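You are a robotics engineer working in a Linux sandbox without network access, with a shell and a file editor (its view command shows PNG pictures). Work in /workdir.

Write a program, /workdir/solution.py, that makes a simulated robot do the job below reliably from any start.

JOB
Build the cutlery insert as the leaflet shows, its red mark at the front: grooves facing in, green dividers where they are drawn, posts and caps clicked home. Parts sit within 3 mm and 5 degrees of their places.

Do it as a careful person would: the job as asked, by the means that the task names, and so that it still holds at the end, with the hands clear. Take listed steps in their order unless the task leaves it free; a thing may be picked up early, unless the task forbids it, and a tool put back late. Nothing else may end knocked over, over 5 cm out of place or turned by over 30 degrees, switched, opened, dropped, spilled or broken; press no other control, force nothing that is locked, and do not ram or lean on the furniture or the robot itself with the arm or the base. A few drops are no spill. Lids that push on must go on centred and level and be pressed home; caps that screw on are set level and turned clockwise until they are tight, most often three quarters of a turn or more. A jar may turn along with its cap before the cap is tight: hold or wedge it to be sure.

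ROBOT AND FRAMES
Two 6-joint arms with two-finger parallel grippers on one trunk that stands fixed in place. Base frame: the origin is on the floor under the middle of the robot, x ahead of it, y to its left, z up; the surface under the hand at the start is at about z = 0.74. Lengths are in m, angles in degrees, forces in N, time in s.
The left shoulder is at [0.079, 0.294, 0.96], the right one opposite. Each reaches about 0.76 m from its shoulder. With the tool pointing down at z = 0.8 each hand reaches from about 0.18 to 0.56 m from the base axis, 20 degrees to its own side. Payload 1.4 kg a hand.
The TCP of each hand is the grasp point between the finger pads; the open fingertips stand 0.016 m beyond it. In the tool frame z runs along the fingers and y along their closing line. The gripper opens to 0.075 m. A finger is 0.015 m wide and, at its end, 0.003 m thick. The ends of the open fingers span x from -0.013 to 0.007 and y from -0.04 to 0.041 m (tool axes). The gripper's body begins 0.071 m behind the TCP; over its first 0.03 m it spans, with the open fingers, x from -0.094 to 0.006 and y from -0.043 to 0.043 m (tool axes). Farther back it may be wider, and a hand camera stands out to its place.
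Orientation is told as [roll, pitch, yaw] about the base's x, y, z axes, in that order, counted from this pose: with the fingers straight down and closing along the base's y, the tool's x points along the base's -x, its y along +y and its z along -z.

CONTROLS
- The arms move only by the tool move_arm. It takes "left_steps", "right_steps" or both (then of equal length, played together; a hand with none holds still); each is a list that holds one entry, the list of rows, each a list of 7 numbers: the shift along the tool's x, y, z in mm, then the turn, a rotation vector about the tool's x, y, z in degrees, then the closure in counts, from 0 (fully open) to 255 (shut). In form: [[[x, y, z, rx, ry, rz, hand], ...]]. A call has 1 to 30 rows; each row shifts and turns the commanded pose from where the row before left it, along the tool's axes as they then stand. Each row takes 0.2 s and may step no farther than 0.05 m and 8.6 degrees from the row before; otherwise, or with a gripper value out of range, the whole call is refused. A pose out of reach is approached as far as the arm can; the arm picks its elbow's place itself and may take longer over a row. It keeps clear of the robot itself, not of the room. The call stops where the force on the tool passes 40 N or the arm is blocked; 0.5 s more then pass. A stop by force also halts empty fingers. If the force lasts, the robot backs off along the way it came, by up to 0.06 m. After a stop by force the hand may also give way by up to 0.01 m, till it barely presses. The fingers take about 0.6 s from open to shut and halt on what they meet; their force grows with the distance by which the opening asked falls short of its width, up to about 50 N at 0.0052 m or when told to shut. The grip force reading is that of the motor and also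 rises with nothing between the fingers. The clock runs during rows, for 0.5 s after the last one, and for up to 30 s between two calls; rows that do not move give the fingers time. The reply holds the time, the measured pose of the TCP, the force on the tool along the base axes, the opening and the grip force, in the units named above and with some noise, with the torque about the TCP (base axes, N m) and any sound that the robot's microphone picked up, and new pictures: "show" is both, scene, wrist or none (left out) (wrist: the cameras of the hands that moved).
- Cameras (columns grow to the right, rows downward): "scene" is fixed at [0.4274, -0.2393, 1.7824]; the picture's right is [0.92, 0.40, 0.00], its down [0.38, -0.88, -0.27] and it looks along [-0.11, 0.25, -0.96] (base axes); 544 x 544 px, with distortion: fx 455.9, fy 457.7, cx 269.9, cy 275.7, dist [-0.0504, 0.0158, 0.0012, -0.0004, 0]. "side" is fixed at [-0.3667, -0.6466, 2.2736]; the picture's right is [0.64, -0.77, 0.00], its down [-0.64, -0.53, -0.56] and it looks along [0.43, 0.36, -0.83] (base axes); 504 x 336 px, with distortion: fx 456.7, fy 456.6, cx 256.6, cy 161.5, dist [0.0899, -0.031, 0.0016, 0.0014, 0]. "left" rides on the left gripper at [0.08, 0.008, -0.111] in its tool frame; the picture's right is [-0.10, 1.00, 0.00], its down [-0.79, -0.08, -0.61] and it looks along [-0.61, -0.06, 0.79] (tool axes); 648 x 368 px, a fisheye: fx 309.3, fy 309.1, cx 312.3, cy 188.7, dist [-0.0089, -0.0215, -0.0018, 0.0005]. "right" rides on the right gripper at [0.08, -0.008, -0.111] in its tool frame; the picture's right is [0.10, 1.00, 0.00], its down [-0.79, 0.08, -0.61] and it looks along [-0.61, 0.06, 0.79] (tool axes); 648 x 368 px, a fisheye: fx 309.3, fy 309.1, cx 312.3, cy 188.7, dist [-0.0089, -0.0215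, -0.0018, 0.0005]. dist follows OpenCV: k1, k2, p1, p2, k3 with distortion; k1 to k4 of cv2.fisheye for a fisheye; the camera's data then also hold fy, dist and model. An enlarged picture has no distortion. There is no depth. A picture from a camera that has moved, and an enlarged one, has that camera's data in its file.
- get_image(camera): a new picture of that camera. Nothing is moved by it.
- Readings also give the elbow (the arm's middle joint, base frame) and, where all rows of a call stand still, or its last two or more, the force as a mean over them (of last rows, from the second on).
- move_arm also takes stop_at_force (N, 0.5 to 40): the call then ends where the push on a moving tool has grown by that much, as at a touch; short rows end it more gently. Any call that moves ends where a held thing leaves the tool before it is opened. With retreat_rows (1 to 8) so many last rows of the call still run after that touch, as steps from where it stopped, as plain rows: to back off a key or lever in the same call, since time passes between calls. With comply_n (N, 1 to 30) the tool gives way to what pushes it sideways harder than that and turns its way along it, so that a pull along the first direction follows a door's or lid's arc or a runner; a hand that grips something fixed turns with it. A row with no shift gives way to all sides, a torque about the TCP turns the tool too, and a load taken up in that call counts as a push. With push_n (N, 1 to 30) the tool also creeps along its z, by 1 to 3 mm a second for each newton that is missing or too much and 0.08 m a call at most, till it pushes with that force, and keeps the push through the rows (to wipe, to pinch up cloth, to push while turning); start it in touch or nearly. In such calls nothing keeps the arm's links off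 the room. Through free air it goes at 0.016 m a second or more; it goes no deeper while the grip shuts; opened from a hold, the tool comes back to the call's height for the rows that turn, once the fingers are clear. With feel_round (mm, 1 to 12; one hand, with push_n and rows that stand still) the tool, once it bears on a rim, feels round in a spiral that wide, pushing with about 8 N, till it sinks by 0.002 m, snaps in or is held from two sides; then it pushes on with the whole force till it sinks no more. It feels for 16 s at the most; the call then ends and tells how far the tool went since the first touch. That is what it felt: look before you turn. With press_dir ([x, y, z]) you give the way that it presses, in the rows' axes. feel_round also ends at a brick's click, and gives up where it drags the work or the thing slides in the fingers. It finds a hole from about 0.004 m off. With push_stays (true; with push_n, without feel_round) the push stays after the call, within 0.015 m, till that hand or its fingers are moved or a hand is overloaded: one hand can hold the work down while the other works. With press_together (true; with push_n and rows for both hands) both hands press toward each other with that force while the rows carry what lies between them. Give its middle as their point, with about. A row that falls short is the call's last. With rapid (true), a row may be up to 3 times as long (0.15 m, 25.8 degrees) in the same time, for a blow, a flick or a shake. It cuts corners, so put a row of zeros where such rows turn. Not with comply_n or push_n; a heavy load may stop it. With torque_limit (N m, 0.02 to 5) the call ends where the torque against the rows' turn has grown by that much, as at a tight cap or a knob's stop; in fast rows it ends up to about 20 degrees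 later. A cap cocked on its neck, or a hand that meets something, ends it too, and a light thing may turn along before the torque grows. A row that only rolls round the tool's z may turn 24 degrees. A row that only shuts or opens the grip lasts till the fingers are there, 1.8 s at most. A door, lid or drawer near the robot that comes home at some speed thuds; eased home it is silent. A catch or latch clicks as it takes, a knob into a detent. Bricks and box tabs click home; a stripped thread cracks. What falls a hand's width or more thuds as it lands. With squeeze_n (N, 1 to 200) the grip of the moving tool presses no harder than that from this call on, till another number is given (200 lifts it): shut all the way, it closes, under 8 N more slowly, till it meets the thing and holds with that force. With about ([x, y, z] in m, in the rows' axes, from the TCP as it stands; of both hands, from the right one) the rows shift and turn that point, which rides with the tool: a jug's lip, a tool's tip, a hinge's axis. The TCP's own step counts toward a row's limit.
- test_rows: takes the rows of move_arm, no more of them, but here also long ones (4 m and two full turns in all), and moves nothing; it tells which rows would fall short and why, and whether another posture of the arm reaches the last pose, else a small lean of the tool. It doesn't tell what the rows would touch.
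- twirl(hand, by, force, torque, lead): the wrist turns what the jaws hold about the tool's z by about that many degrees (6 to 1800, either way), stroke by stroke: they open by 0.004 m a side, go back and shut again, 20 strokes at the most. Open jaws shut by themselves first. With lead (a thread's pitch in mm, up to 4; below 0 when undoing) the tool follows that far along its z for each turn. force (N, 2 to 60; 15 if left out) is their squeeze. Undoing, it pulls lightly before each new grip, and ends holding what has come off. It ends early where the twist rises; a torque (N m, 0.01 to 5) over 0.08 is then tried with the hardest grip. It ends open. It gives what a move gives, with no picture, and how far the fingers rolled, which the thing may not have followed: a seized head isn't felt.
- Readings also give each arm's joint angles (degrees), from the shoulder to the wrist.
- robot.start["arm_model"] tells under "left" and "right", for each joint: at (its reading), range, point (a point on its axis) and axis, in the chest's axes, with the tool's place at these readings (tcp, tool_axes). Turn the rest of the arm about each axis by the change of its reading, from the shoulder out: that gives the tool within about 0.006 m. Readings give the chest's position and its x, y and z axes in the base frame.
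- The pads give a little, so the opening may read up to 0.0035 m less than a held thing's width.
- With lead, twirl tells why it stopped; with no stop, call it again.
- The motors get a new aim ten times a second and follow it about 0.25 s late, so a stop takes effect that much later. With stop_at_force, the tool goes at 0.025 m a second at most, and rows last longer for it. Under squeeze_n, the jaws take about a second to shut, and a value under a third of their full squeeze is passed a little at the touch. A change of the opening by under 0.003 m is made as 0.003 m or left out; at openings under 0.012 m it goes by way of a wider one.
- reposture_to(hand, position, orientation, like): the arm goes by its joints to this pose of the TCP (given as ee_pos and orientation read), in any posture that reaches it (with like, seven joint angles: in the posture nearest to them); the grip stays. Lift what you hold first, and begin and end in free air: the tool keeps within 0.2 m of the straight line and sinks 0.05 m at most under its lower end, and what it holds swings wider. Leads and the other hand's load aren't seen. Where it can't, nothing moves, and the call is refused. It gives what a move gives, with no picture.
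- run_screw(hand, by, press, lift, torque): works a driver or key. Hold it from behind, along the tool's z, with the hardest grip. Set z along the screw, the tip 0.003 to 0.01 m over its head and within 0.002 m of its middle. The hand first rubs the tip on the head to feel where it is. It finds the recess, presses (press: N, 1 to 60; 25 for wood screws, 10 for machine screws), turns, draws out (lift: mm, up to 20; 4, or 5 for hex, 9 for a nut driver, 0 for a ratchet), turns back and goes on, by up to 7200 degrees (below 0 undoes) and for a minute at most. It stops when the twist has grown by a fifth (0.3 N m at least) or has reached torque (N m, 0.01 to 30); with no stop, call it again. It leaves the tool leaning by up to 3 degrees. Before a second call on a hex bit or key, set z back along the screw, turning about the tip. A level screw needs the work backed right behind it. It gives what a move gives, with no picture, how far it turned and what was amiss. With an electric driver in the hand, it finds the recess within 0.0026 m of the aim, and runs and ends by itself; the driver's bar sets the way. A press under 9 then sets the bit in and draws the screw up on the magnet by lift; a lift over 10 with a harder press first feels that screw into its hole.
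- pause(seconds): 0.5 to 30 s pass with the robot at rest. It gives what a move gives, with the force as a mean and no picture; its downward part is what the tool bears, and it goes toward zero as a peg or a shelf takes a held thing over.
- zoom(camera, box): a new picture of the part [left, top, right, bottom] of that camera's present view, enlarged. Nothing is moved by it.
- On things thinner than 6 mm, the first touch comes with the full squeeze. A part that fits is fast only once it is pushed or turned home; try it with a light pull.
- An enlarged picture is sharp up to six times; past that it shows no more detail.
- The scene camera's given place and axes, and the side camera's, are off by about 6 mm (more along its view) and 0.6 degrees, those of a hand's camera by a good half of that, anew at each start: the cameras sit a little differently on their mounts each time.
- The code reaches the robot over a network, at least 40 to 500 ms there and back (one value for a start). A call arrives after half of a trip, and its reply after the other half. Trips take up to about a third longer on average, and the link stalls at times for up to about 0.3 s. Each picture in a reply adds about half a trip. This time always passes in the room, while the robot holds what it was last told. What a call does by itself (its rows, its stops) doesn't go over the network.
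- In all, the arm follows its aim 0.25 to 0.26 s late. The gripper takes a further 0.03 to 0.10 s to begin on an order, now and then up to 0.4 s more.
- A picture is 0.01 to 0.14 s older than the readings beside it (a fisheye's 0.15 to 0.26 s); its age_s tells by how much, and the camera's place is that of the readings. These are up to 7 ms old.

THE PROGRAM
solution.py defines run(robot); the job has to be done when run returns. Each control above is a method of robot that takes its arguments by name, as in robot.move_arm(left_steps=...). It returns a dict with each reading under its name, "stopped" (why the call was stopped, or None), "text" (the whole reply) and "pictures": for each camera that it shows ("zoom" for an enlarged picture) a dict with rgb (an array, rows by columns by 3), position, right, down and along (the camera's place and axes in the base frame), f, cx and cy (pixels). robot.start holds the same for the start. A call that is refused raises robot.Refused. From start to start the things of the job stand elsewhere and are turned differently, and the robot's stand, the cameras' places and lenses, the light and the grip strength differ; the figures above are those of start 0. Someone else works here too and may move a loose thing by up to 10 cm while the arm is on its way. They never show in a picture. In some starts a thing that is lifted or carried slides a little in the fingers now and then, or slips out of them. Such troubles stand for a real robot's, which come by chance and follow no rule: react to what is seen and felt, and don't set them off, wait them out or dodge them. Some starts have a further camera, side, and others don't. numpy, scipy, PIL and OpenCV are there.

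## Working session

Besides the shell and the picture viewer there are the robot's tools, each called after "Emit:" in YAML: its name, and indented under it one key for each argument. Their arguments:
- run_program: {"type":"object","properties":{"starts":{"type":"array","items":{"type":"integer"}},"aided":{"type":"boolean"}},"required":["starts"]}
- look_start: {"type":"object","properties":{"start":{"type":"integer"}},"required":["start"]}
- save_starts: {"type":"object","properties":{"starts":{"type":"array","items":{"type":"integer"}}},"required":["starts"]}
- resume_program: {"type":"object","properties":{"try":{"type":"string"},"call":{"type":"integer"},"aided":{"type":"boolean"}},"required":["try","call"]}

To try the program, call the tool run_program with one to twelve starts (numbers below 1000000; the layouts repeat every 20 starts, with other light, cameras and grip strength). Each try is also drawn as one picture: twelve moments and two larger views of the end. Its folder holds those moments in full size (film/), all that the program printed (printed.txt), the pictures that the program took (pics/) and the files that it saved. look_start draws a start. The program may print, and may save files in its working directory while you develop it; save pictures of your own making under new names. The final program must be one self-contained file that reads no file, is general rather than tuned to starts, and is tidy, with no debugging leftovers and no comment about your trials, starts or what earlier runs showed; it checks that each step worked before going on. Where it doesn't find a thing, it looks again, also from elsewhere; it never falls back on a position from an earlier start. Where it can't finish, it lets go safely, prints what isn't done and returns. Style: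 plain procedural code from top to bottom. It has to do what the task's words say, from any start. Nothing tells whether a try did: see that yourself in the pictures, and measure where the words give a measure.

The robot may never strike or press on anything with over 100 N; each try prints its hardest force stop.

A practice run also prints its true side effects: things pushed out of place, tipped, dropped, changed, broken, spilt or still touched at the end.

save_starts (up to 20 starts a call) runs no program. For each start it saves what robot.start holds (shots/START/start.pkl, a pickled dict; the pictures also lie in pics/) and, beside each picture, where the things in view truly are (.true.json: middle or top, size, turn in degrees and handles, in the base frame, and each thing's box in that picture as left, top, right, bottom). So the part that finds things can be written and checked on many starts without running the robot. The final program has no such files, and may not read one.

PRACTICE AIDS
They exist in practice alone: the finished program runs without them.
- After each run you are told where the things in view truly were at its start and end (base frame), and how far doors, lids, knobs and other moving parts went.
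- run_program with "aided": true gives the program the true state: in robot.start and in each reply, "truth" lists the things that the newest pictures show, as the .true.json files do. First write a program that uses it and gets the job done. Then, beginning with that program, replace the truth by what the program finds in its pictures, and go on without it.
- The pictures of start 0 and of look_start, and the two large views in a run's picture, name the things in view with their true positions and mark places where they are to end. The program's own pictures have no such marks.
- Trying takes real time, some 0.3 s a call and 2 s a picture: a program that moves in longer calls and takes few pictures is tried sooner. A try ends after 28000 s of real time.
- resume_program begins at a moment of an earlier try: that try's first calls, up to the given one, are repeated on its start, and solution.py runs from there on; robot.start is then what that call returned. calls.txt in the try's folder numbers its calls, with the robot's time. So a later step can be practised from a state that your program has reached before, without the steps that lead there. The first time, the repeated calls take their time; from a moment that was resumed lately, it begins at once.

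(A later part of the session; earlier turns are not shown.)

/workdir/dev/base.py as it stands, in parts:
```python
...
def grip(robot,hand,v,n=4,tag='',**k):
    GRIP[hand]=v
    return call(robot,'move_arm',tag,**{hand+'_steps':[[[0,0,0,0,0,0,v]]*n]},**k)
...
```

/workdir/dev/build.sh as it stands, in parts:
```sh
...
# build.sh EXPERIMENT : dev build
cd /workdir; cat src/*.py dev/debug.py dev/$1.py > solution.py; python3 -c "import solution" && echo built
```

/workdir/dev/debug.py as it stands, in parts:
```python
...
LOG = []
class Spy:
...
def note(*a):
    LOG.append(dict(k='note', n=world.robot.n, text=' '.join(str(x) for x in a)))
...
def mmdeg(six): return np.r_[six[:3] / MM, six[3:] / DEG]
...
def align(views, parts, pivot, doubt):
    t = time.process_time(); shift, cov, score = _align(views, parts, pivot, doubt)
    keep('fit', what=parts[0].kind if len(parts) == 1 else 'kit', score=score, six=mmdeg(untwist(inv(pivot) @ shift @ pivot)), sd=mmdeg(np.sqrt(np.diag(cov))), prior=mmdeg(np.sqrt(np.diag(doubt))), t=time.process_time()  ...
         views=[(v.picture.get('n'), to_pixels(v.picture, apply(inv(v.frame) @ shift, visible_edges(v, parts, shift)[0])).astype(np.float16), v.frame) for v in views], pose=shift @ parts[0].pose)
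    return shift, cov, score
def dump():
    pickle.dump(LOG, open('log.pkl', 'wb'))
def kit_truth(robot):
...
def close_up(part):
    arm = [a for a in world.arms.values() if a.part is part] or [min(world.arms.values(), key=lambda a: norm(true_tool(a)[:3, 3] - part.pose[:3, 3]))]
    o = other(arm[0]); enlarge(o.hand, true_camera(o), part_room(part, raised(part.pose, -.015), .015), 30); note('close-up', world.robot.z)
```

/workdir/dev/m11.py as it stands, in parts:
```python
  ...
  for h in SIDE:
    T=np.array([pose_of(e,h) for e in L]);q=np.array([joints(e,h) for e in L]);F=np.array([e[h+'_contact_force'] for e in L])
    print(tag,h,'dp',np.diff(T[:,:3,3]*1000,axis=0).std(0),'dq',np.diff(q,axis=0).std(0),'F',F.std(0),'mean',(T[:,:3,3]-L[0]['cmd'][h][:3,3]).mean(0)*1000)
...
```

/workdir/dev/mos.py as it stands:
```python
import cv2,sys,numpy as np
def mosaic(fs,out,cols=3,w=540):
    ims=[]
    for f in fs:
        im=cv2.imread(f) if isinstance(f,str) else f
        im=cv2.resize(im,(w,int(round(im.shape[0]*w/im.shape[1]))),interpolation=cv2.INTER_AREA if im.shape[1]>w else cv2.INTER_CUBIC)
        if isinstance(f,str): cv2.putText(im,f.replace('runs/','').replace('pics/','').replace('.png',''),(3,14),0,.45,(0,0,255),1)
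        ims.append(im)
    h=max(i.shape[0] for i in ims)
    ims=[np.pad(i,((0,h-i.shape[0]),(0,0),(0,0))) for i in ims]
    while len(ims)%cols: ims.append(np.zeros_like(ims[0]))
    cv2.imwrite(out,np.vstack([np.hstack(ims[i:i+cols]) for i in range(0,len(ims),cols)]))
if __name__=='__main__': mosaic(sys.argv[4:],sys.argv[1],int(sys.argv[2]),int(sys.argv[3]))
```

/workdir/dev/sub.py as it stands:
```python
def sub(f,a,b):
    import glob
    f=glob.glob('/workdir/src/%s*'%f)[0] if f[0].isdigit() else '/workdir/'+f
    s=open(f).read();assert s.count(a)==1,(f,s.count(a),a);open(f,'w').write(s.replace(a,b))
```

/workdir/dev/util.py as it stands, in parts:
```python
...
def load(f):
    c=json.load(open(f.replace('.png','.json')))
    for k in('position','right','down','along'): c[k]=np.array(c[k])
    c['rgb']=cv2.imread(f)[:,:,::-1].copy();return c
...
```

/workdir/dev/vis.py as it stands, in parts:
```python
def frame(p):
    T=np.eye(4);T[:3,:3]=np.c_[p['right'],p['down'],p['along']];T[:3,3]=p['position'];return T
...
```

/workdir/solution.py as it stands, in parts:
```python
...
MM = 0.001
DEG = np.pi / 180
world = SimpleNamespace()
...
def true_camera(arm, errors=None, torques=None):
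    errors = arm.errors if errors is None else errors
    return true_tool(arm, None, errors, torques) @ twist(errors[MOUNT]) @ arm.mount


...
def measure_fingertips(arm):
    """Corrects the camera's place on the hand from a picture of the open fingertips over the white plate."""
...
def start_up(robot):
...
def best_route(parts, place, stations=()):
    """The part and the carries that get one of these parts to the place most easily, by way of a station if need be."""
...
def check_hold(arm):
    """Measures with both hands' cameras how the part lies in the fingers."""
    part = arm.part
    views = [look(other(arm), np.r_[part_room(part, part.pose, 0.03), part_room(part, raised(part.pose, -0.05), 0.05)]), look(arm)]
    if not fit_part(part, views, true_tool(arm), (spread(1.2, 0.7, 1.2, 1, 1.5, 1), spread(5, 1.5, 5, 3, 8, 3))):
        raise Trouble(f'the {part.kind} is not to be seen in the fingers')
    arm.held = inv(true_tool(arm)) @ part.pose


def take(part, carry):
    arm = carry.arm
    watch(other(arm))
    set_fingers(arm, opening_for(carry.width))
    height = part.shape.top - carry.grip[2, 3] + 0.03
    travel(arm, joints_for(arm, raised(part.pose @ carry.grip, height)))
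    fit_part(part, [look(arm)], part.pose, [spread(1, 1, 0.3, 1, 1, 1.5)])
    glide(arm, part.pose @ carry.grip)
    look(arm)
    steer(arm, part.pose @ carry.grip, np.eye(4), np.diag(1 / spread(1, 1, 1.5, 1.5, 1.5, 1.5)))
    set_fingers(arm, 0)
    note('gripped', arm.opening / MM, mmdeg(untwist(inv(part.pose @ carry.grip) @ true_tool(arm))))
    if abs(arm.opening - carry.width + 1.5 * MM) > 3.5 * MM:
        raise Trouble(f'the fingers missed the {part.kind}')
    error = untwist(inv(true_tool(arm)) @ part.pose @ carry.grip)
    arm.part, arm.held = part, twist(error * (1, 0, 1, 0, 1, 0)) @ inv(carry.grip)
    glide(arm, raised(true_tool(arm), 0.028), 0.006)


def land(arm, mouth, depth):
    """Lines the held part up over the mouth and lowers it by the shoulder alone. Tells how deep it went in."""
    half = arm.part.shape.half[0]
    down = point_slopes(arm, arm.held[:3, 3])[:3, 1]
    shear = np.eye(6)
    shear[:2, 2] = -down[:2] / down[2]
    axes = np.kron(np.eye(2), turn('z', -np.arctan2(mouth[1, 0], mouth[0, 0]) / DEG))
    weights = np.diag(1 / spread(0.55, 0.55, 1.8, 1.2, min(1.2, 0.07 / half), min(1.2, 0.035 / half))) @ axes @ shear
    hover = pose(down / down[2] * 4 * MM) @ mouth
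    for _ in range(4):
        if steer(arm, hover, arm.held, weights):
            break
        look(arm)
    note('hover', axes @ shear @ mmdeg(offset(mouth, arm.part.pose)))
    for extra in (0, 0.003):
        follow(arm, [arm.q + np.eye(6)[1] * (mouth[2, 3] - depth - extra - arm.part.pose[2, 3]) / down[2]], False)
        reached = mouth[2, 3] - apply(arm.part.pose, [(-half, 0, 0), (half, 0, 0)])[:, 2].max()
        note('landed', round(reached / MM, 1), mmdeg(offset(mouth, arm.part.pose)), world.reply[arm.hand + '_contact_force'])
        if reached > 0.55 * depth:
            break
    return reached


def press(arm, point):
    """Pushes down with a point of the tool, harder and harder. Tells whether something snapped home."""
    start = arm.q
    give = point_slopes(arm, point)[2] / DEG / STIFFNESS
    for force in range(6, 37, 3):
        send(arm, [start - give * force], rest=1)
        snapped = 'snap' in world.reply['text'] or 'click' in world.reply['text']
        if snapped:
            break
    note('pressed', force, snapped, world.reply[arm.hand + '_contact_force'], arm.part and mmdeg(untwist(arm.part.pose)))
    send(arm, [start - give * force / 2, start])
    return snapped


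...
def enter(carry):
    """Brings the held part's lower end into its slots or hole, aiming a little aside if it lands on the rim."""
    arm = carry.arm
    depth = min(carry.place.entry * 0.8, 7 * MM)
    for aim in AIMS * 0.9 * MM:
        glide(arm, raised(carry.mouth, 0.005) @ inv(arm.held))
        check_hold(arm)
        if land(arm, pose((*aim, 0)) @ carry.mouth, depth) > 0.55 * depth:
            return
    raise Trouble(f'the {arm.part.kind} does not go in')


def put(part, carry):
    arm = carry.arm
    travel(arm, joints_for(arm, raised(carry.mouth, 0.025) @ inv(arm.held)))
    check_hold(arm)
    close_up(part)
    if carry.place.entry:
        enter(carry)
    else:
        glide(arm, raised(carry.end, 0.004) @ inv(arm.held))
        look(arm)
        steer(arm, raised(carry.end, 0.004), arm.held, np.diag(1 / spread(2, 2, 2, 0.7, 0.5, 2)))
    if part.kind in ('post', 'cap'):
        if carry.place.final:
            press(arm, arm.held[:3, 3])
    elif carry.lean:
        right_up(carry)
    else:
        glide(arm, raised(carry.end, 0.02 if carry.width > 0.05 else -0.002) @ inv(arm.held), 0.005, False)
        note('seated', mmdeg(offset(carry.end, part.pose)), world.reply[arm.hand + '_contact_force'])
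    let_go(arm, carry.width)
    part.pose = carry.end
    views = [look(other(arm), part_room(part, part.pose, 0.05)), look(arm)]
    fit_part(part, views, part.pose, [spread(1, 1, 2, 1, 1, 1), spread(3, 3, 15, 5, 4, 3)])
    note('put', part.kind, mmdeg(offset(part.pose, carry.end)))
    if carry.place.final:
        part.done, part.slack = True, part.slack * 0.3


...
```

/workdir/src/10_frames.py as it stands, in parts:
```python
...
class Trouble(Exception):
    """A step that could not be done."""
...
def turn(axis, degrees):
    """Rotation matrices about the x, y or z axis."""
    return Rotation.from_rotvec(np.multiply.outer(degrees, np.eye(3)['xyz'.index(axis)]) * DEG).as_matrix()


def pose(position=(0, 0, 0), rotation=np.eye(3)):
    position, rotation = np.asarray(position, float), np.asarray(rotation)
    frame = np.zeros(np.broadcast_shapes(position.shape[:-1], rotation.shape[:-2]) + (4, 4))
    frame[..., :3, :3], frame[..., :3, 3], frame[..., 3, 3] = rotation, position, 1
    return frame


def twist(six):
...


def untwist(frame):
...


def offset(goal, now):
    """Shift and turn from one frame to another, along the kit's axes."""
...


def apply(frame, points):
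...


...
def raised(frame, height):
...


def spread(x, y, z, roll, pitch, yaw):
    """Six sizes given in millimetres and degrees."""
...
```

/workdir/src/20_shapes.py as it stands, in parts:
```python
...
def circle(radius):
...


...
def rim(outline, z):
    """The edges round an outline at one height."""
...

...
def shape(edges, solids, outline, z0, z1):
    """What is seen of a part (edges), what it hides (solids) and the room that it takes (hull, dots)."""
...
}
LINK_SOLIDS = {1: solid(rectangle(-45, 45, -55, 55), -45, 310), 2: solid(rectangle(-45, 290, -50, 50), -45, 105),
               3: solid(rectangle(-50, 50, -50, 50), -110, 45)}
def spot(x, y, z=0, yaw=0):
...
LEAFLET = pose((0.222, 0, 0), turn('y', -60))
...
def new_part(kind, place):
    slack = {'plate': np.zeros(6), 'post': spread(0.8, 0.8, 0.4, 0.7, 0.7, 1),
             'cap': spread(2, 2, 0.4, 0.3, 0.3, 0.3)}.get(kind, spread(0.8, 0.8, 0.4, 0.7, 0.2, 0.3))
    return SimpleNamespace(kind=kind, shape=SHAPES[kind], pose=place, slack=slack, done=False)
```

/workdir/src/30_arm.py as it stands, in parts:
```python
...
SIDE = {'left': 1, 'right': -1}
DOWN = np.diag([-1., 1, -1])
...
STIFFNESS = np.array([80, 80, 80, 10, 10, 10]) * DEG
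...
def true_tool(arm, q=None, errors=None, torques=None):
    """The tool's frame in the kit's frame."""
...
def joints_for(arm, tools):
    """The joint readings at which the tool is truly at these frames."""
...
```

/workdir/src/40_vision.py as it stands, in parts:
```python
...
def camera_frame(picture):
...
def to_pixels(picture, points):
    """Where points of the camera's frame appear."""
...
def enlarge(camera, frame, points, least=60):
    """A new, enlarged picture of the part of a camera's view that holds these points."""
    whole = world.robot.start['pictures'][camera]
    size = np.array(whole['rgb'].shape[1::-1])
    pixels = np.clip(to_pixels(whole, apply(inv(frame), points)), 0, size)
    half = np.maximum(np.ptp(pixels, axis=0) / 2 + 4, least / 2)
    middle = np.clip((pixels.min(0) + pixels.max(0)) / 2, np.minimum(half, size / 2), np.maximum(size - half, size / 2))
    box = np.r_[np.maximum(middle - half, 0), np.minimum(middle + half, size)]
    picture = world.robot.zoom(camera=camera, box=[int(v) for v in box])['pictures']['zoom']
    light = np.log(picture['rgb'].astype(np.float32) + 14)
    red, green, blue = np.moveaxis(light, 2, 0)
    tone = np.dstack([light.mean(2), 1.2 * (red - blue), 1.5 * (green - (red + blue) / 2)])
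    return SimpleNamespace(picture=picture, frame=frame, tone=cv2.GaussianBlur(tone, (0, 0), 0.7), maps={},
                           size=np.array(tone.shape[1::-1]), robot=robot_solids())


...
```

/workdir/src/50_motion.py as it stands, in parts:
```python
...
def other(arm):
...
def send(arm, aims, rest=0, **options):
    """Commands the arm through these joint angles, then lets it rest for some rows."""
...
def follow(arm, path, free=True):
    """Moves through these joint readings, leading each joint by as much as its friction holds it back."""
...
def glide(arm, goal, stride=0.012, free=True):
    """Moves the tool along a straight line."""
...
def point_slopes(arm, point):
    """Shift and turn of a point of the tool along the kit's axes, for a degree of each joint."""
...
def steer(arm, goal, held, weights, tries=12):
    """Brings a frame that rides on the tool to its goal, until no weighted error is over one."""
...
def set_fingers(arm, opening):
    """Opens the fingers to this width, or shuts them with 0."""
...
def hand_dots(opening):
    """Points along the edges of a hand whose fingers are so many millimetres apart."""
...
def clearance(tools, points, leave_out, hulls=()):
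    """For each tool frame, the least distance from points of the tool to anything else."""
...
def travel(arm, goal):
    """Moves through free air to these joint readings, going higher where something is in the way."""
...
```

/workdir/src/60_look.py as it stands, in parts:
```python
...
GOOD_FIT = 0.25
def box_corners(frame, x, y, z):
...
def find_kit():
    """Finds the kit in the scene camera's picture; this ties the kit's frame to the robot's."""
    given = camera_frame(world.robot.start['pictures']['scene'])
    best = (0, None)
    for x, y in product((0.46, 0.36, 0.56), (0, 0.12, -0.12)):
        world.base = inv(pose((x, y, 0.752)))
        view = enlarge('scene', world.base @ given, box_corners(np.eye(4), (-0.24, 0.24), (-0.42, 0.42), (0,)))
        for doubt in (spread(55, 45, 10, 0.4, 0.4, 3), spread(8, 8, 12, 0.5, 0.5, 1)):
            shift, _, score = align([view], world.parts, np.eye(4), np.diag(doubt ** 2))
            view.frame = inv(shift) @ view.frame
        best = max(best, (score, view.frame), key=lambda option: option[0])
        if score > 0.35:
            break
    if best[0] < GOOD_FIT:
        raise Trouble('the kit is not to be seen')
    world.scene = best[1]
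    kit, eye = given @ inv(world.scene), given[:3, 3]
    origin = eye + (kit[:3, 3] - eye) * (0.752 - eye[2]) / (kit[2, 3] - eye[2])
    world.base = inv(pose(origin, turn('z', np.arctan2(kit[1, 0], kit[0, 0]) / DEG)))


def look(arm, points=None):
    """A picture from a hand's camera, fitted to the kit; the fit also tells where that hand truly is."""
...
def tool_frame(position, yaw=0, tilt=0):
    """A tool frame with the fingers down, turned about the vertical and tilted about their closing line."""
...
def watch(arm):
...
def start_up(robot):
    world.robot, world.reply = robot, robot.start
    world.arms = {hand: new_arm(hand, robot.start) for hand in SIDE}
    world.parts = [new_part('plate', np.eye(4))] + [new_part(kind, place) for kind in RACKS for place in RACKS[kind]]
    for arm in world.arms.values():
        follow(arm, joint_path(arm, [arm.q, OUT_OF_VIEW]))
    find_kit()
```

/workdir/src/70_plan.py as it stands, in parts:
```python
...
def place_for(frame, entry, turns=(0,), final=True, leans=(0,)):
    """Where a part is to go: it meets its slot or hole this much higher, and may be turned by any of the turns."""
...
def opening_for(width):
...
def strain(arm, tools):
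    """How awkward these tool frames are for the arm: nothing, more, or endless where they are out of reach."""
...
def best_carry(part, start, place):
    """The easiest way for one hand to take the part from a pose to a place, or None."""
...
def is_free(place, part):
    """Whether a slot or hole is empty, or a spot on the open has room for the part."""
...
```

```bash
cd /workdir && python3 - <<'E'
import sys;sys.path.insert(0,'dev')
from sub import sub
sub('70','(1.5 + lean / 8) * (lean > 0)','(3 + lean / 3) * (lean > 0)')
sub('50','''    """Opens the fingers to this width, or shuts them with 0."""
    arm.closure = int(np.clip(round(255 * (1 - opening / 0.075)), 0, 255))''','''    """Opens the fingers to so many millimetres, or shuts them with 0."""
    arm.closure = int(np.clip(round(255 * (1 - opening / 75)), 0, 255))''')
E
cat > src/80_handle.py <<'E'
# ---------------------------------------------------------------- taking and placing a part

AIMS = 0.9 * MM * np.array([(0, 0), (0, 0), (1, 0), (-1, 0), (0, 1), (0, -1), (1, 1), (-1, -1), (1, -1), (-1, 1),
                            (2, 0), (-2, 0), (0, 2), (0, -2)])


def part_room(part, frame, margin):
    x, y = part.shape.half + margin
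    return box_corners(frame, (-x, x), (-y, y), (-margin, part.shape.top + margin))


def both_views(arm, part):
    """The part as the idle hand and this hand see it."""
    return [look(other(arm), part_room(part, raised(part.pose, -0.02), 0.06)), look(arm)]


def fit_part(part, views, guesses):
    """Corrects a part's pose from the views. Each guess is a pose, a pivot and a doubt. Tells whether it was found."""
    fits = [(GOOD_FIT, part.pose)]
    for part.pose, pivot, doubt in guesses:
        shift, _, score = align(views, [part], pivot, np.diag(doubt ** 2))
        fits.append((score, shift @ part.pose))
        if score > 0.5:
            break
    score, part.pose = max(fits, key=lambda fit: fit[0])
    return score > GOOD_FIT


def check_hold(arm):
    """Measures with both hands' cameras how the part lies in the fingers."""
    part, views = arm.part, both_views(arm, arm.part)
    doubts = spread(1.2, 0.7, 1.2, 1, 1.5, 1), spread(5, 1.5, 5, 3, 8, 3)
    if not fit_part(part, views, [(part.pose, true_tool(arm), doubt) for doubt in doubts]):
        raise Trouble(f'the {part.kind} is not to be seen in the fingers')
    arm.held = inv(true_tool(arm)) @ part.pose


def check_place(arm, part):
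    """Measures with this hand's camera where a part stands."""
    doubts = spread(1, 1, 0.3, 0.7, 0.7, 1.5), spread(5, 5, 0.3, 0.7, 0.7, 1.5)
    if not fit_part(part, [look(arm)], [(part.pose, part.pose, doubt) for doubt in doubts]):
        raise Trouble(f'the {part.kind} is not where it was')


def take(part, carry):
    arm = carry.arm
    watch(other(arm))
    set_fingers(arm, opening_for(carry.width))
    travel(arm, joints_for(arm, raised(part.pose @ carry.grip, part.shape.top - carry.grip[2, 3] + 0.03)))
    check_place(arm, part)
    glide(arm, part.pose @ carry.grip)
    look(arm)
    steer(arm, part.pose @ carry.grip, np.eye(4), np.diag(1 / spread(1, 1, 1.2, 1.5, 1.5, 1.5)))
    set_fingers(arm, 0)
    note('gripped', round(arm.opening / MM, 1), mmdeg(untwist(inv(part.pose @ carry.grip) @ true_tool(arm))))
    if abs(arm.opening / MM - carry.width + 1.5) > 3.5:
        raise Trouble(f'the fingers missed the {part.kind}')
    error = untwist(inv(true_tool(arm)) @ part.pose @ carry.grip)
    arm.part, arm.held = part, twist(error * (1, 0, 1, 0, 1, 0)) @ inv(carry.grip)
    glide(arm, raised(true_tool(arm), 0.028), 0.006)
    check_hold(arm)


def height_over(part, frame):
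    """How far the higher end of the part stands above a frame."""
    half = part.shape.half[0]
    return apply(part.pose, [(-half, 0, 0), (half, 0, 0)])[:, 2].max() - frame[2, 3]


def land(arm, mouth, depth):
    """Lines the held part up over the mouth and lowers it by the shoulder alone."""
    half = arm.part.shape.half[0]
    down = point_slopes(arm, arm.held[:3, 3])[:3, 1]
    shear = np.eye(6)
    shear[:2, 2] = -down[:2] / down[2]
    axes = np.kron(np.eye(2), turn('z', -np.arctan2(mouth[1, 0], mouth[0, 0]) / DEG))
    weights = np.diag(1 / spread(0.55, 0.55, 1.8, 1.2, min(1.2, 0.07 / half), min(1.2, 0.035 / half))) @ axes @ shear
    if arm.part.kind == 'cap':
        weights[5] = 0
    hover = pose(down / down[2] * 4 * MM) @ mouth
    for _ in range(4):
        if steer(arm, hover, arm.held, weights):
            break
        look(arm)
    note('hover', axes @ shear @ mmdeg(offset(mouth, arm.part.pose)), arm.q.round())
    for extra in (0, 0.003, 0.005):
        follow(arm, [arm.q + np.eye(6)[1] * (mouth[2, 3] - depth - extra - arm.part.pose[2, 3]) / down[2]], False)
        note('landed', round(-height_over(arm.part, mouth) / MM, 1), mmdeg(offset(mouth, arm.part.pose)), world.reply[arm.hand + '_contact_force'])
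        if height_over(arm.part, mouth) < -0.6 * depth:
            break


def enter(carry):
    """Brings the held part's lower end into its slots or hole, aiming a little aside if it lands on the rim."""
    arm, depth = carry.arm, min(carry.place.entry * 0.8, 7 * MM)
    for aim in AIMS:
        glide(arm, raised(carry.mouth, 0.005) @ inv(arm.held))
        check_hold(arm)
        land(arm, pose((*aim, 0)) @ carry.mouth, depth)
        check_hold(arm)
        note('seen in', round(-height_over(arm.part, carry.mouth) / MM, 1), mmdeg(offset(carry.mouth, arm.part.pose)))
        if height_over(arm.part, carry.mouth) < -0.36 * depth:
            return
    raise Trouble(f'the {arm.part.kind} does not go in')


def lead_for_push(arm, point):
    """By how much each joint has to be led for a point of the tool to push down with a newton."""
    return -point_slopes(arm, point)[2] / DEG / STIFFNESS


def press(arm, point, most):
    """Pushes down with a point of the tool, harder and harder. Tells whether something snapped home."""
    start, lead = arm.q, lead_for_push(arm, point)
    for force in range(3, most + 1, 3):
        send(arm, [start + lead * force], rest=1)
        snapped = 'snap' in world.reply['text'] or 'click' in world.reply['text']
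        if snapped:
            break
    note('pressed', force, snapped, world.reply[arm.hand + '_contact_force'], (arm.q - start).round(1))
    send(arm, [start + lead * force / 2, start])
    return snapped


def right_up(carry):
    """Stands a leaning part up in the mouths of its slots between loosening fingers, so that it slides in."""
    arm, tool = carry.arm, true_tool(carry.arm)
    close_up(arm.part); part = arm.part
    arm.part = None
    near = -np.sign(tool[0, 1])
    tip = apply(tool, np.array([-1, near * carry.width / 2, 16]) * MM)
    push = carry.end[0, 3] - carry.width / 2 * MM + 1.5 * MM - tip[0]

    def step(share, tilt):
        opening = max(carry.width, 10) + 13 * share
        return opening, pose(tip + (push * share, 0, 0), turn('y', -tilt * share) @ tool[:3, :3]) @ pose(
            np.array([1, -near * opening / 2, -16]) * MM)

    tilt = min(range(0, 21, 2), key=lambda tilt: strain(arm, step(1, tilt)[1]) + tilt / 2)
    for share in (0.25, 0.5, 0.75, 1):
        opening, goal = step(share, tilt)
        set_fingers(arm, opening)
        glide(arm, goal, 0.003, False)
        note('right_up', tilt, round(push / MM), mmdeg(offset(goal, true_tool(arm))), arm.q.round())
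        close_up(part)
    steer(arm, goal, np.eye(4), np.diag(1 / spread(1, 3, 3, 3, 3, 3)))


def put(part, carry):
    arm, place = carry.arm, carry.place
    travel(arm, joints_for(arm, raised(carry.mouth, 0.02) @ inv(arm.held)))
    check_hold(arm)
    if not place.entry:
        glide(arm, raised(carry.end, 0.004) @ inv(arm.held))
        look(arm)
        steer(arm, raised(carry.end, 0.004), arm.held, np.diag(1 / spread(2, 2, 2, 0.7, 0.7, 4)))
        glide(arm, raised(carry.end, -0.001) @ inv(arm.held), 0.005, False)
    else:
        enter(carry)
        if carry.lean:
            right_up(carry)
        elif part.kind not in CLICKING:
            glide(arm, raised(carry.release, -0.002) @ inv(arm.held), 0.005, False)
        elif place.final:
            part.clicked = press(arm, arm.held[:3, 3], 33)
    note('seated', mmdeg(offset(carry.end, part.pose)), world.reply[arm.hand + '_contact_force'])
    arm.part = None
    set_fingers(arm, opening_for(carry.width))
    tool = true_tool(arm)
    glide(arm, raised(tool, max(part.pose[2, 3] + part.shape.top + 0.03 - tool[2, 3], 0.005)))
    check_put(arm, part, carry.end)


def check_put(arm, part, end):
    """Measures where a part has come to rest."""
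    last, part.pose = part.pose, end
    close, wide = spread(1, 1, 2, 1, 1, 1), spread(3, 3, 12, 6, 5, 3)
    if not fit_part(part, both_views(arm, part), [(end, end, close), (last, last, close * 2), (end, end, wide), (last, last, wide)]):
        raise Trouble(f'the {part.kind} is not where it was put')
    note('put', part.kind, mmdeg(offset(part.pose, end)))


def move(part, carry):
    checkpoint()
    note('carry', part.kind, carry.arm.hand, round(carry.cost, 1), 'lean', carry.lean, 'w', carry.width, 'grip', carry.grip[:3, 3] / MM, Rotation.from_matrix(carry.grip[:3, :3] @ DOWN).as_euler('ZYX', True), 'to', carry.end[:2, 3] / MM)
    take(part, carry)
    put(part, carry)


# ---------------------------------------------------------------- working with the shut fingertips

def touch(part, point, way=(0, 0, 0)):
    """Brings the shut fingertips of the handiest arm down onto a point of the part. Gives that arm and the touching tip."""
    options = []
    for arm in world.arms.values():
        ahead = apply(part.pose, point) - apply(world.base, (0.06, 0.3 * SIDE[arm.hand], 0))
        for yaw, tilt, roll in product((0, -15, 15), range(0, 56, 5), (0, -90, 90)):
            tip = np.array([4 if roll == 0 else -1, -np.sign(roll) * 2, 16]) * MM
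            tool = tool_frame(apply(part.pose, point), np.arctan2(ahead[1], ahead[0]) / DEG + yaw, tilt)
            tool = tool @ pose(rotation=turn('z', -roll)) @ pose(-tip)
            tools = pose([(0, 0, 0.02), (0, 0, 0), way]) @ tool
            options.append((strain(arm, tools).max() + (tilt / 30) ** 2 + abs(yaw) / 30 + abs(roll) / 90, arm, tip, tools))
    for cost, arm, tip, tools in sorted(options, key=lambda option: option[0]):
        if cost < np.inf and clearance(raised(tools, 0.003), hand_dots(0), part).min() > 1.5 * MM:
            break
    else:
        raise Trouble(f'no fingertip reaches the {part.kind}')
    note('touch', part.kind, arm.hand, round(cost, 1), joints_for(arm, tools[1]).round())
    held = inv(part.pose) @ tools[1]
    watch(other(arm))
    set_fingers(arm, 0)
    travel(arm, joints_for(arm, tools[0]))
    check_place(arm, part)
    hover = pose(apply(part.pose, point) - apply(tools[1], tip) + (0, 0, 0.004)) @ tools[1]
    glide(arm, hover)
    look(arm)
    steer(arm, hover, np.eye(4), np.diag(1 / spread(1, 1, 2, 3, 3, 3)))
    glide(arm, raised(hover, -0.006), 0.004, False)
    return arm, tip


def drag(cap, goal):
    """Draws a cap over the board with a fingertip on its top."""
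    checkpoint()
    arm, tip = touch(cap, (0, 0, cap.shape.top), goal[:3, 3] - cap.pose[:3, 3])
    start, way = true_tool(arm), goal[:3, 3] - cap.pose[:3, 3]
    close_up(cap)
    push = 3 * lead_for_push(arm, tip)
    shares = np.linspace(0, 1, int(norm(way) / 0.005) + 2)
    send(arm, [arm.q + push], rest=2)
    follow(arm, [joints_for(arm, pose(way * share) @ start) + push for share in shares], False)
    moved = apply(true_tool(arm), tip) - apply(start, tip)
    note('dragged', way / MM, moved / MM, world.reply[arm.hand + '_contact_force'])
    cap.pose = pose(moved * (1, 1, 0)) @ cap.pose
    close_up(cap)
    glide(arm, raised(true_tool(arm), 0.025), 0.006, False)
    check_place(arm, cap)
    note('cap at', cap.pose[:3, 3] / MM)


E
cat > src/85_caps.py <<'E'
# ---------------------------------------------------------------- the caps and the leaflet

def flat_picture(view, frame, x, y):
    """What the view shows on a grid in a frame's xy plane."""
    pixels = to_pixels(view.picture, apply(inv(view.frame) @ frame, np.stack([x, y, 0 * x], -1))).astype(np.float32)
    return cv2.remap(view.tone, pixels[..., 0], pixels[..., 1], cv2.INTER_LINEAR, borderMode=cv2.BORDER_REPLICATE)


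def dark_discs(view):
    """Places where the view shows a dark spot of a cap's size on lighter ground, the clearest first."""
    x, y = np.mgrid[-290:220:2, -420:420:2] * MM
    light = flat_picture(view, pose((0, 0, 0.008)), x, y)[..., 0]
    around = [np.roll(cv2.blur(light, (3, 3)), tuple(step), (0, 1)) for step in np.round(circle(12)).astype(int)]
    contrast = np.sort(around, axis=0)[4] - cv2.blur(light, (9, 9))
    peaks = (contrast == cv2.dilate(contrast, np.ones((13, 13)))) & (contrast > 0.35)
    note('discs', np.c_[x[peaks] / MM, y[peaks] / MM, contrast[peaks]].round(2).tolist())
    return np.c_[x[peaks], y[peaks], 0 * x[peaks]][np.argsort(-contrast[peaks])]


def find_caps():
    view = enlarge('scene', world.scene, box_corners(np.eye(4), (0.06, 0.24), (-0.26, 0.26), (0,)))
    for at in dark_discs(view):
        cap = new_part('cap', pose(at))
        if fit_part(cap, [view], [(cap.pose, cap.pose, spread(3, 3, 0.3, 0.1, 0.1, 0.1))]):
            world.parts.append(cap)


ANY_TURN = range(0, 360, 15)
PARKING = [place_for(spot(*at), 0, ANY_TURN, False) for at in [(-190, y, -12) for y in (-180, -110, -40, 40, 110, 180)]
           + [(140, y, 0) for y in (-275, -205, 205, 270)]]


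def shoulder_distance(frame):
    x, y, _ = apply(inv(world.base), frame[:3, 3])
    return np.hypot(x - 0.06, abs(y) - 0.3)


def gather_caps():
    """Parks those caps nearer to the robot that no hand could take once the walls stand."""
    for _ in range(16):
        far = [part for part in world.parts if part.kind == 'cap' and shoulder_distance(part.pose) > 0.575]
        if not far:
            return
        cap = min(far, key=lambda cap: shoulder_distance(cap.pose))
        spots = [place for place in PARKING if shoulder_distance(place.frame) < 0.56 and is_free(place, cap)]
        carries = [carry for place in spots for carry in [best_carry(cap, cap.pose, place)] if carry]
        if carries:
            move(cap, min(carries, key=lambda carry: carry.cost + norm(carry.end[:3, 3] - cap.pose[:3, 3])))
            continue
        options = []
        for goal in [spot(146, y) for y in range(-160, 161, 20)]:
            costs = [carry.cost for place in spots[::2] for carry in [best_carry(cap, goal, place)] if carry]
            options += [(min(costs) + norm(goal[:3, 3] - cap.pose[:3, 3]) / 0.012, goal)] if costs else []
        drag(cap, min(options, key=lambda option: option[0])[1])


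def read_leaflet(view):
    """The places of the green dividers in the leaflet's drawing from above, or None if the view doesn't show them."""
    scale, step = 0.281, 0.5
    x, y = np.mgrid[-10:290:step, -210:210:step] * MM
    picture = flat_picture(view, LEAFLET, x, y)
    u, v = np.mgrid[-130:130:step / scale, -160:160:step / scale]
    walls = (abs(u) < 113) & (abs(v) < 143) & ((abs(u) > 103) | (abs(v) > 133))
    posts = np.hypot(abs(u) - 108, abs(v) - 138) < 14
    pales = (abs(u) < 103) & (abs(v) < 80) & (abs((v + 34.5) % 69 - 34.5) < 5)
    drawing = cv2.GaussianBlur(-np.maximum(walls | posts, 0.5 * pales).astype(np.float32), (0, 0), 1)
    _, likeness, _, (column, row) = cv2.minMaxLoc(cv2.matchTemplate(picture[..., 0], drawing, cv2.TM_CCOEFF_NORMED))
    light, _, green = np.moveaxis(picture[row:row + u.shape[0], column:column + u.shape[1]], 2, 0)
    ink, slots = green - light, list(product((52, 0, -52), (103.5, 34.5, -34.5, -103.5)))
    marks = np.array([np.median(ink[(abs(u - a) < 3) & (abs(v - b) < 20)]) - np.median(ink[(abs(abs(u - a) - 22) < 6) & (abs(v - b) < 20)])
                      for a, b in slots])
    order = np.argsort(-marks)
    note('leaflet', round(likeness, 2), marks)
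    if likeness > 0.5 and marks[order[4]] > 0.15 and marks[order[5]] < 0.4 * marks[order[4]]:
        return [slots[i] for i in sorted(order[:5])]
    return None


E
cat >> dev/debug.py <<'E'
CHECK = {}
def checkpoint():
    d = {k: v for k, v in vars(world).items() if k not in ('robot', 'reply')}
    CHECK[world.robot.n] = pickle.dumps(d); note('checkpoint', world.robot.n, 'calls+zooms')
def restore(robot, blob, start):
    import base64
    vars(world).update(pickle.loads(base64.b64decode(blob))); world.robot = Spy(robot); world.reply = robot.start
    world.robot.start = dict(robot.start, pictures=world.cameras)
E
python3 - <<'E'
import sys;sys.path.insert(0,'/workdir/dev')
from sub import sub
sub('dev/debug.py',"    pickle.dump(LOG, open('log.pkl', 'wb'))","    pickle.dump(LOG, open('log.pkl', 'wb')); pickle.dump(CHECK, open('check.pkl', 'wb'))")
sub('dev/debug.py',"    world.robot.start = dict(robot.start, pictures=world.cameras)\n","")
sub('dev/debug.py',"def restore(robot, blob, start):","def restore(robot, blob):")
sub('40',"""    whole = world.robot.start['pictures'][camera]
    size = np.array(whole['rgb'].shape[1::-1])
""","""    whole = world.cameras[camera]
    size = np.array(whole['rgb'].shape[1::-1])
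""")
sub('60',"    world.robot, world.reply = robot, robot.start\n","    world.robot, world.reply, world.cameras = robot, robot.start, robot.start['pictures']\n")
sub('60',"camera_frame(world.robot.start['pictures']['scene'])","camera_frame(world.cameras['scene'])")
sub('20',"slack=slack, done=False)","slack=slack, clicked=False, done=False)")
sub('20',"LINK_SOLIDS = {","CLICKING = ('post', 'cap')\nLINK_SOLIDS = {")
sub('dev/debug.py',"if k not in ('robot', 'reply')}","if k not in ('robot', 'reply')}\n    d['cameras'] = {k: dict(p, rgb=np.zeros(p['rgb'].shape[:2] + (0,))) for k, p in world.cameras.items()}")
E
head -20 runs/012_start0/calls.txt; tail -3 runs/012_start0/calls.txt
```

```text
1 4.6 s move_arm
2 10.3 s move_arm
3 10.8 s zoom
4 18.7 s move_arm
5 19.2 s zoom
6 26.5 s move_arm
7 26.9 s zoom
8 33.0 s move_arm
9 33.5 s zoom
10 40.8 s move_arm
11 41.2 s zoom
12 47.7 s move_arm
13 48.2 s zoom
14 54.5 s move_arm
15 54.9 s zoom
16 56.3 s zoom
17 58.6 s move_arm
18 65.0 s move_arm
19 65.4 s zoom
20 68.2 s move_arm
605 966.9 s move_arm
606 967.3 s zoom
607 968.4 s zoom
```

```bash
cd /workdir && python3 - <<'E'
import sys;sys.path.insert(0,'dev')
from sub import sub
sub('80',"range(0, 56, 5), (0, -90, 90)):\n            tip = np.array([4 if roll == 0 else -1, -np.sign(roll) * 2, 16]) * MM","range(5, 56, 5), (0, -90, 90)):\n            tip = np.array([-1 if roll else 6, np.sign(roll) * 3, 16]) * MM")
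sub('80',"    held = inv(part.pose) @ tools[1]\n","")
E
cat > src/90_run.py <<'E'
# ---------------------------------------------------------------- the job

def seat(part, end):
    """Presses a part home with the fingertips if it stands proud or has not clicked."""
    for _ in range(3):
        if height_over(part, end) < 1.3 * MM and (part.clicked or part.kind not in CLICKING):
            return
        arm, tip = touch(part, (0, 0, part.shape.top))
        part.clicked = press(arm, tip, 39 if part.kind in CLICKING else 9)
        glide(arm, raised(true_tool(arm), 0.025), 0.006, False)
        check_put(arm, part, end)
    raise Trouble(f'the {part.kind} does not go home')


def fit_in(kind, place, stations=()):
    if any(part.done and norm(part.pose[:3, 3] - place.frame[:3, 3]) < 0.01 for part in world.parts): return
    for _ in range(4):
        part, carry = best_route([part for part in world.parts if part.kind == kind and not part.done], place, stations)
        move(part, carry)
        if carry.place is place:
            seat(part, carry.end)
            part.done, part.slack = True, np.minimum(part.slack, spread(0.8, 0.8, 0.4, 0.7, 0.7, 1)) * 0.4
            return


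def build(greens):
    corners, quarters, either = ((108, -138), (108, 138), (-108, -138), (-108, 138)), (0, 90, 180, 270), (0, 180)
    holes = [place_for(spot(x, y, 10), 9, quarters, False) for x, y in corners[2:]]
    on_plate = [place_for(spot(x, y, 10, yaw), 0, final=False)
                for x, y, yaw in product((-65, -25), (-35, 0, 35), (-120, -90, -60, 0, 60, 90, 120))]
    grooves = [place_for(spot(0, -69, 10), 50, either, False)]
    near_grooves = [place_for(spot(-52, y, 10, 90), 50, either, False) for y in (-103.5, -34.5, 34.5)]
    leans = range(0, 25, 4)
    for x, y in corners:
        fit_in('post', place_for(spot(x, y, 10), 9, quarters), holes * (x > 0))
    fit_in('long wall', place_for(spot(108, 0, 10, 90), 50, leans=leans), on_plate)
    fit_in('long wall', place_for(spot(-108, 0, 10, -90), 50), on_plate)
    fit_in('short wall', place_for(spot(0, -138, 10, 0), 50), on_plate)
    fit_in('short wall', place_for(spot(0, 138, 10, 180), 50), on_plate)
    for y in (69, 0, -69):
        fit_in('pale divider', place_for(spot(0, y, 10), 50, either), grooves * (y > -69))
    for x, y in greens:
        fit_in('green divider', place_for(spot(x, y, 10, 90), 50, either, leans=leans), near_grooves)
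    for x, y in corners:
        fit_in('cap', place_for(spot(x, y, 60), 7, ANY_TURN))


E
cat > dev/x4.py <<'E'
def run(robot):
    try:
        if BLOB: restore(robot, BLOB)
        else:
            start_up(Spy(robot))
            find_caps()
            drawing = apply(LEAFLET, list(product((-0.01, 0.11), (-0.2, -0.06), (0,))))
            greens = [read_leaflet(enlarge('scene', world.scene, drawing))]
            for arm in world.arms.values():
                watch(arm); measure_fingertips(arm); watch(arm)
            for arm in world.arms.values():
                greens.append(read_leaflet(enlarge(arm.hand, true_camera(arm), drawing)))
            note(greens)
        gather_caps()
        build(((52, 103.5), (52, -34.5), (0, 34.5), (-52, 103.5), (-52, -103.5)))
    except Trouble as t:
        note('TROUBLE', t); print(t)
    finally:
        dump()
E
cat > dev/build.sh <<'E'
#!/bin/bash
# build.sh EXPERIMENT [RUN_START CALL] : dev build, optionally with the world of a checkpoint
cd /workdir; cat src/*.py dev/debug.py dev/$1.py > solution.py
python3 - $2 $3 >> solution.py <<'P'
import sys,pickle,base64
if len(sys.argv)>1:
    r,s=sys.argv[1].split('_');print('BLOB =',repr(base64.b64encode(pickle.load(open('runs/%03d_start%s/check.pkl'%(int(r),s),'rb'))[int(sys.argv[2])]).decode()))
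else: print('BLOB = None')
P
python3 -c "import solution" && echo built
E
dev/build.sh x4; python3 -m pyflakes solution.py 2>/dev/null | head
```

```text
built
```

Emit:
run_program:
  starts: [8,1]

```text
start 8: the program ran to its end; ended at 45 s after 19 calls; force stops 0; side effects: none; picture: runs/013_start8/film.png
truly, at the start (base frame, m): long dark wall middle [0.57, 0.412, 0.777], turned 0.0 degrees; short dark wall middle [0.54, 0.33, 0.777], turned 0.0 degrees; long dark wall middle [0.57, 0.371, 0.777], turned 0.0 degrees; short dark wall middle [0.54, 0.289, 0.777], turned 0.0 degrees; pale long divider middle [0.54, -0.23, 0.777], turned 0.0 degrees; pale long divider middle [0.54, -0.271, 0.777], turned 0.0 degrees; pale long divider middle [0.54, -0.312, 0.777], turned 0.0 degrees; green cross divider middle [0.43, -0.162, 0.777], turned -90.0 degrees; green cross divider middle [0.475, -0.162, 0.777], turned -90.0 degrees; green cross divider middle [0.52, -0.162, 0.777], turned -90.0 degrees; green cross divider middle [0.565, -0.162, 0.777], turned -90.0 degrees; green cross divider middle [0.61, -0.162, 0.777], turned -90.0 degrees; slotted corner post middle [0.435, 0.242, 0.786], turned -90.0 degrees; black post cap middle [0.71, 0.155, 0.758], turned -90.0 degrees; slotted corner post middle [0.497, 0.242, 0.786], turned -90.0 degrees; black post cap middle [0.698, 0.101, 0.758], turned 140.0 degrees
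truly, at the end (base frame, m): long dark wall middle [0.57, 0.412, 0.777], turned 0.0 degrees; short dark wall middle [0.54, 0.33, 0.777], turned 0.0 degrees; long dark wall middle [0.57, 0.371, 0.777], turned 0.0 degrees; short dark wall middle [0.54, 0.289, 0.777], turned 0.0 degrees; pale long divider middle [0.54, -0.23, 0.777], turned 0.0 degrees; pale long divider middle [0.54, -0.271, 0.777], turned 0.0 degrees; pale long divider middle [0.54, -0.312, 0.777], turned 0.0 degrees; green cross divider middle [0.43, -0.162, 0.777], turned -90.0 degrees; green cross divider middle [0.475, -0.162, 0.777], turned -90.0 degrees; green cross divider middle [0.52, -0.162, 0.777], turned -90.0 degrees; green cross divider middle [0.565, -0.162, 0.777], turned -90.0 degrees; green cross divider middle [0.61, -0.162, 0.777], turned -90.0 degrees; slotted corner post middle [0.435, 0.242, 0.786], turned -90.0 degrees; black post cap middle [0.71, 0.155, 0.758], turned -90.0 degrees; slotted corner post middle [0.497, 0.242, 0.786], turned -90.0 degrees; black post cap middle [0.698, 0.101, 0.758], turned 140.0 degrees
no fingertip reaches the cap

start 1: the program ran to its end; ended at 194 s after 109 calls; force stops 0; side effects: ct post is still touched; picture: runs/013_start1/film.png
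truly, at the start (base frame, m): long dark wall middle [0.47, 0.362, 0.777], turned 0.0 degrees; short dark wall middle [0.44, 0.28, 0.777], turned 0.0 degrees; long dark wall middle [0.47, 0.321, 0.777], turned 0.0 degrees; short dark wall middle [0.44, 0.239, 0.777], turned 0.0 degrees; pale long divider middle [0.44, -0.28, 0.777], turned 0.0 degrees; pale long divider middle [0.44, -0.321, 0.777], turned 0.0 degrees; pale long divider middle [0.44, -0.362, 0.777], turned 0.0 degrees; green cross divider middle [0.33, -0.212, 0.777], turned -90.0 degrees; green cross divider middle [0.375, -0.212, 0.777], turned -90.0 degrees; green cross divider middle [0.42, -0.212, 0.777], turned -90.0 degrees; green cross divider middle [0.465, -0.212, 0.777], turned -90.0 degrees; green cross divider middle [0.51, -0.212, 0.777], turned -90.0 degrees; slotted corner post middle [0.335, 0.192, 0.786], turned -90.0 degrees; black post cap middle [0.616, 0.126, 0.758], turned 135.0 degrees; slotted corner post middle [0.397, 0.192, 0.786], turned -90.0 degrees; black post cap middle [0.61, 0.035, 0.758], turned -90.0 degrees
truly, at the end (base frame, m): long dark wall middle [0.47, 0.362, 0.777], turned 0.0 degrees; short dark wall middle [0.44, 0.28, 0.777], turned 0.0 degrees; long dark wall middle [0.47, 0.321, 0.777], turned 0.0 degrees; short dark wall middle [0.44, 0.239, 0.777], turned 0.0 degrees; pale long divider middle [0.44, -0.28, 0.777], turned 0.0 degrees; pale long divider middle [0.44, -0.321, 0.777], turned 0.0 degrees; pale long divider middle [0.44, -0.362, 0.777], turned 0.0 degrees; green cross divider middle [0.33, -0.212, 0.777], turned -90.0 degrees; green cross divider middle [0.375, -0.212, 0.777], turned -90.0 degrees; green cross divider middle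 [0.42, -0.212, 0.777], turned -90.0 degrees; green cross divider middle [0.465, -0.212, 0.777], turned -90.0 degrees; green cross divider middle [0.51, -0.212, 0.777], turned -90.0 degrees; slotted corner post middle [0.549, -0.138, 0.787], turned -180.0 degrees; black post cap middle [0.616, 0.126, 0.758], turned 135.0 degrees; slotted corner post middle [0.397, 0.192, 0.786], turned -90.0 degrees; black post cap middle [0.25, 0.04, 0.746], turned 166.0 degrees
the right arm was stopped: stopped in row 2 (right hand): the arm was blocked; the commanded pose is now the measured one
```

```bash
cd /workdir; python3 dev/show.py 13_8 -k note,call | cut -c1-260; python3 dev/show.py 13_1 -k note,call | cut -c1-260
```

```text
n4 discs [[-290.0, -264.0, 0.6], [-290.0, -230.0, 0.45], [-288.0, 208.0, 0.45], [-272.0, 190.0, 0.43], [-258.0, -420.0, 0.73], [-218.0, 136.0, 0.43], [-214.0, -376.0, 0.46], [-202.0, 412.0, 0.88], [-196.0, -360.0, 0.46], [-178.0, -344.0, 0.46], [-160.0, -328.0
n5 leaflet 0.78 [ 1.51 -0.01  1.55  0.   -0.01  1.53 -0.01 -0.    1.55 -0.    0.01  1.53]
n9 tips left [-0.35 -1.74  7.4 ] 5
n15 tips right [ 4.59 -0.68 -3.69] 8
n18 leaflet 0.73 [ 1.61  0.    1.6  -0.01  0.    1.65 -0.01  0.    1.7  -0.01 -0.    1.65]
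n19 leaflet 0.79 [ 1.46 -0.    1.49 -0.01 -0.    1.51 -0.01 -0.01  1.55  0.    0.01  1.61]
n19 [[(52, 103.5), (52, -34.5), (0, 34.5), (-52, 103.5), (-52, -103.5)], [(52, 103.5), (52, -34.5), (0, 34.5), (-52, 103.5), (-52, -103.5)], [(52, 103.5), (52, -34.5), (0, 34.5), (-52, 103.5), (-52, -103.5)]]
n19 checkpoint 19 calls+zooms
n19 TROUBLE no fingertip reaches the cap
n4 discs [[-290.0, -420.0, 0.4], [-290.0, -372.0, 0.43], [-238.0, -420.0, 0.55], [-174.0, 416.0, 0.81], [-146.0, 370.0, 0.69], [-124.0, 340.0, 0.69], [-102.0, 310.0, 0.69], [-80.0, 280.0, 0.69], [-58.0, 250.0, 0.69], [-42.0, 228.0, 0.68], [-22.0, -184.0, 0.76]
n5 leaflet 0.83 [ 1.15 -0.    1.2  -0.   -0.    1.19 -0.   -0.    1.17  0.    0.    1.17]
n9 tips left [ 5.52 -2.8  -2.4 ] 5
n15 tips right [1.93 4.09 2.21] 8
n18 leaflet 0.79 [ 1.66  0.01  1.66  0.   -0.01  1.72 -0.   -0.    1.83  0.    0.    1.75]
n19 leaflet 0.83 [ 1.33  0.01  1.4  -0.   -0.01  1.39 -0.01 -0.    1.32 -0.01 -0.    1.44]
n19 [[(52, 103.5), (52, -34.5), (0, 34.5), (-52, 103.5), (-52, -103.5)], [(52, 103.5), (52, -34.5), (0, 34.5), (-52, 103.5), (-52, -103.5)], [(52, 103.5), (52, -34.5), (0, 34.5), (-52, 103.5), (-52, -103.5)]]
n19 checkpoint 19 calls+zooms
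n19 carry cap right 1.1 lean 0 w 28.0 grip [-6.54 -3.78 19.62] [ 30. -35.  -0.] to [ 140. -205.]
n33 gripped 26.9 [-1.26  0.43 -0.78  0.39 -0.38  0.13]
n43 seated [-1.56 -1.45  1.05  0.01  0.48 -0.37] [1.8, 1.5, 4.7]
n47 put cap [ 0.99  2.79 -1.92 -0.47 -0.41 -0.07]
n47 checkpoint 47 calls+zooms
n47 carry cap left 1.4 lean 0 w 28.0 grip [-7.34  4.24 19.26] [-30. -40.   0.] to [-190.   40.]
n58 gripped 26.6 [ 0.54 -1.47  0.56  0.68  0.01  0.08]
n69 seated [ 0.33 -0.95 -0.27 -0.01 -0.36 -0.27] [-3.0, 0.9, 2.7]
n73 put cap [ 0.28  0.95 -0.75 -0.53  0.91  0.  ]
n73 checkpoint 73 calls+zooms
n73 carry post right 1.0 lean 0 w 26.0 grip [-0.   -5.08 33.77] [ 90. -35.   0.] to [ 108. -138.]
n83 gripped 25.3 [ 1.43  1.05 -0.11 -0.24 -0.05  0.06]
n99 hover [ 0.14 -0.32 -4.67 -0.14  0.44 -0.01] [ 20.  43.  90.  15. 100.  16.]
n100 landed 5.5 [ 0.75  0.31  5.71  0.74 -0.74 -0.  ] [-0.5, -0.4, 0.8]
n102 seen in 5.4 [ 0.68  0.37  5.53  0.69 -0.66 -0.01]
n109 move_arm stopped in row 2 (right hand): the arm was blocked; the commanded pose is now the measured one ['stops so far: 1', 'stopped in row 2 (right hand): the arm was blocked; the commanded pose is now the measured one']
n109 TROUBLE the right arm was stopped: stopped in row 2 (right hand): the arm was blocked; the commanded pose is now the measured one
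```

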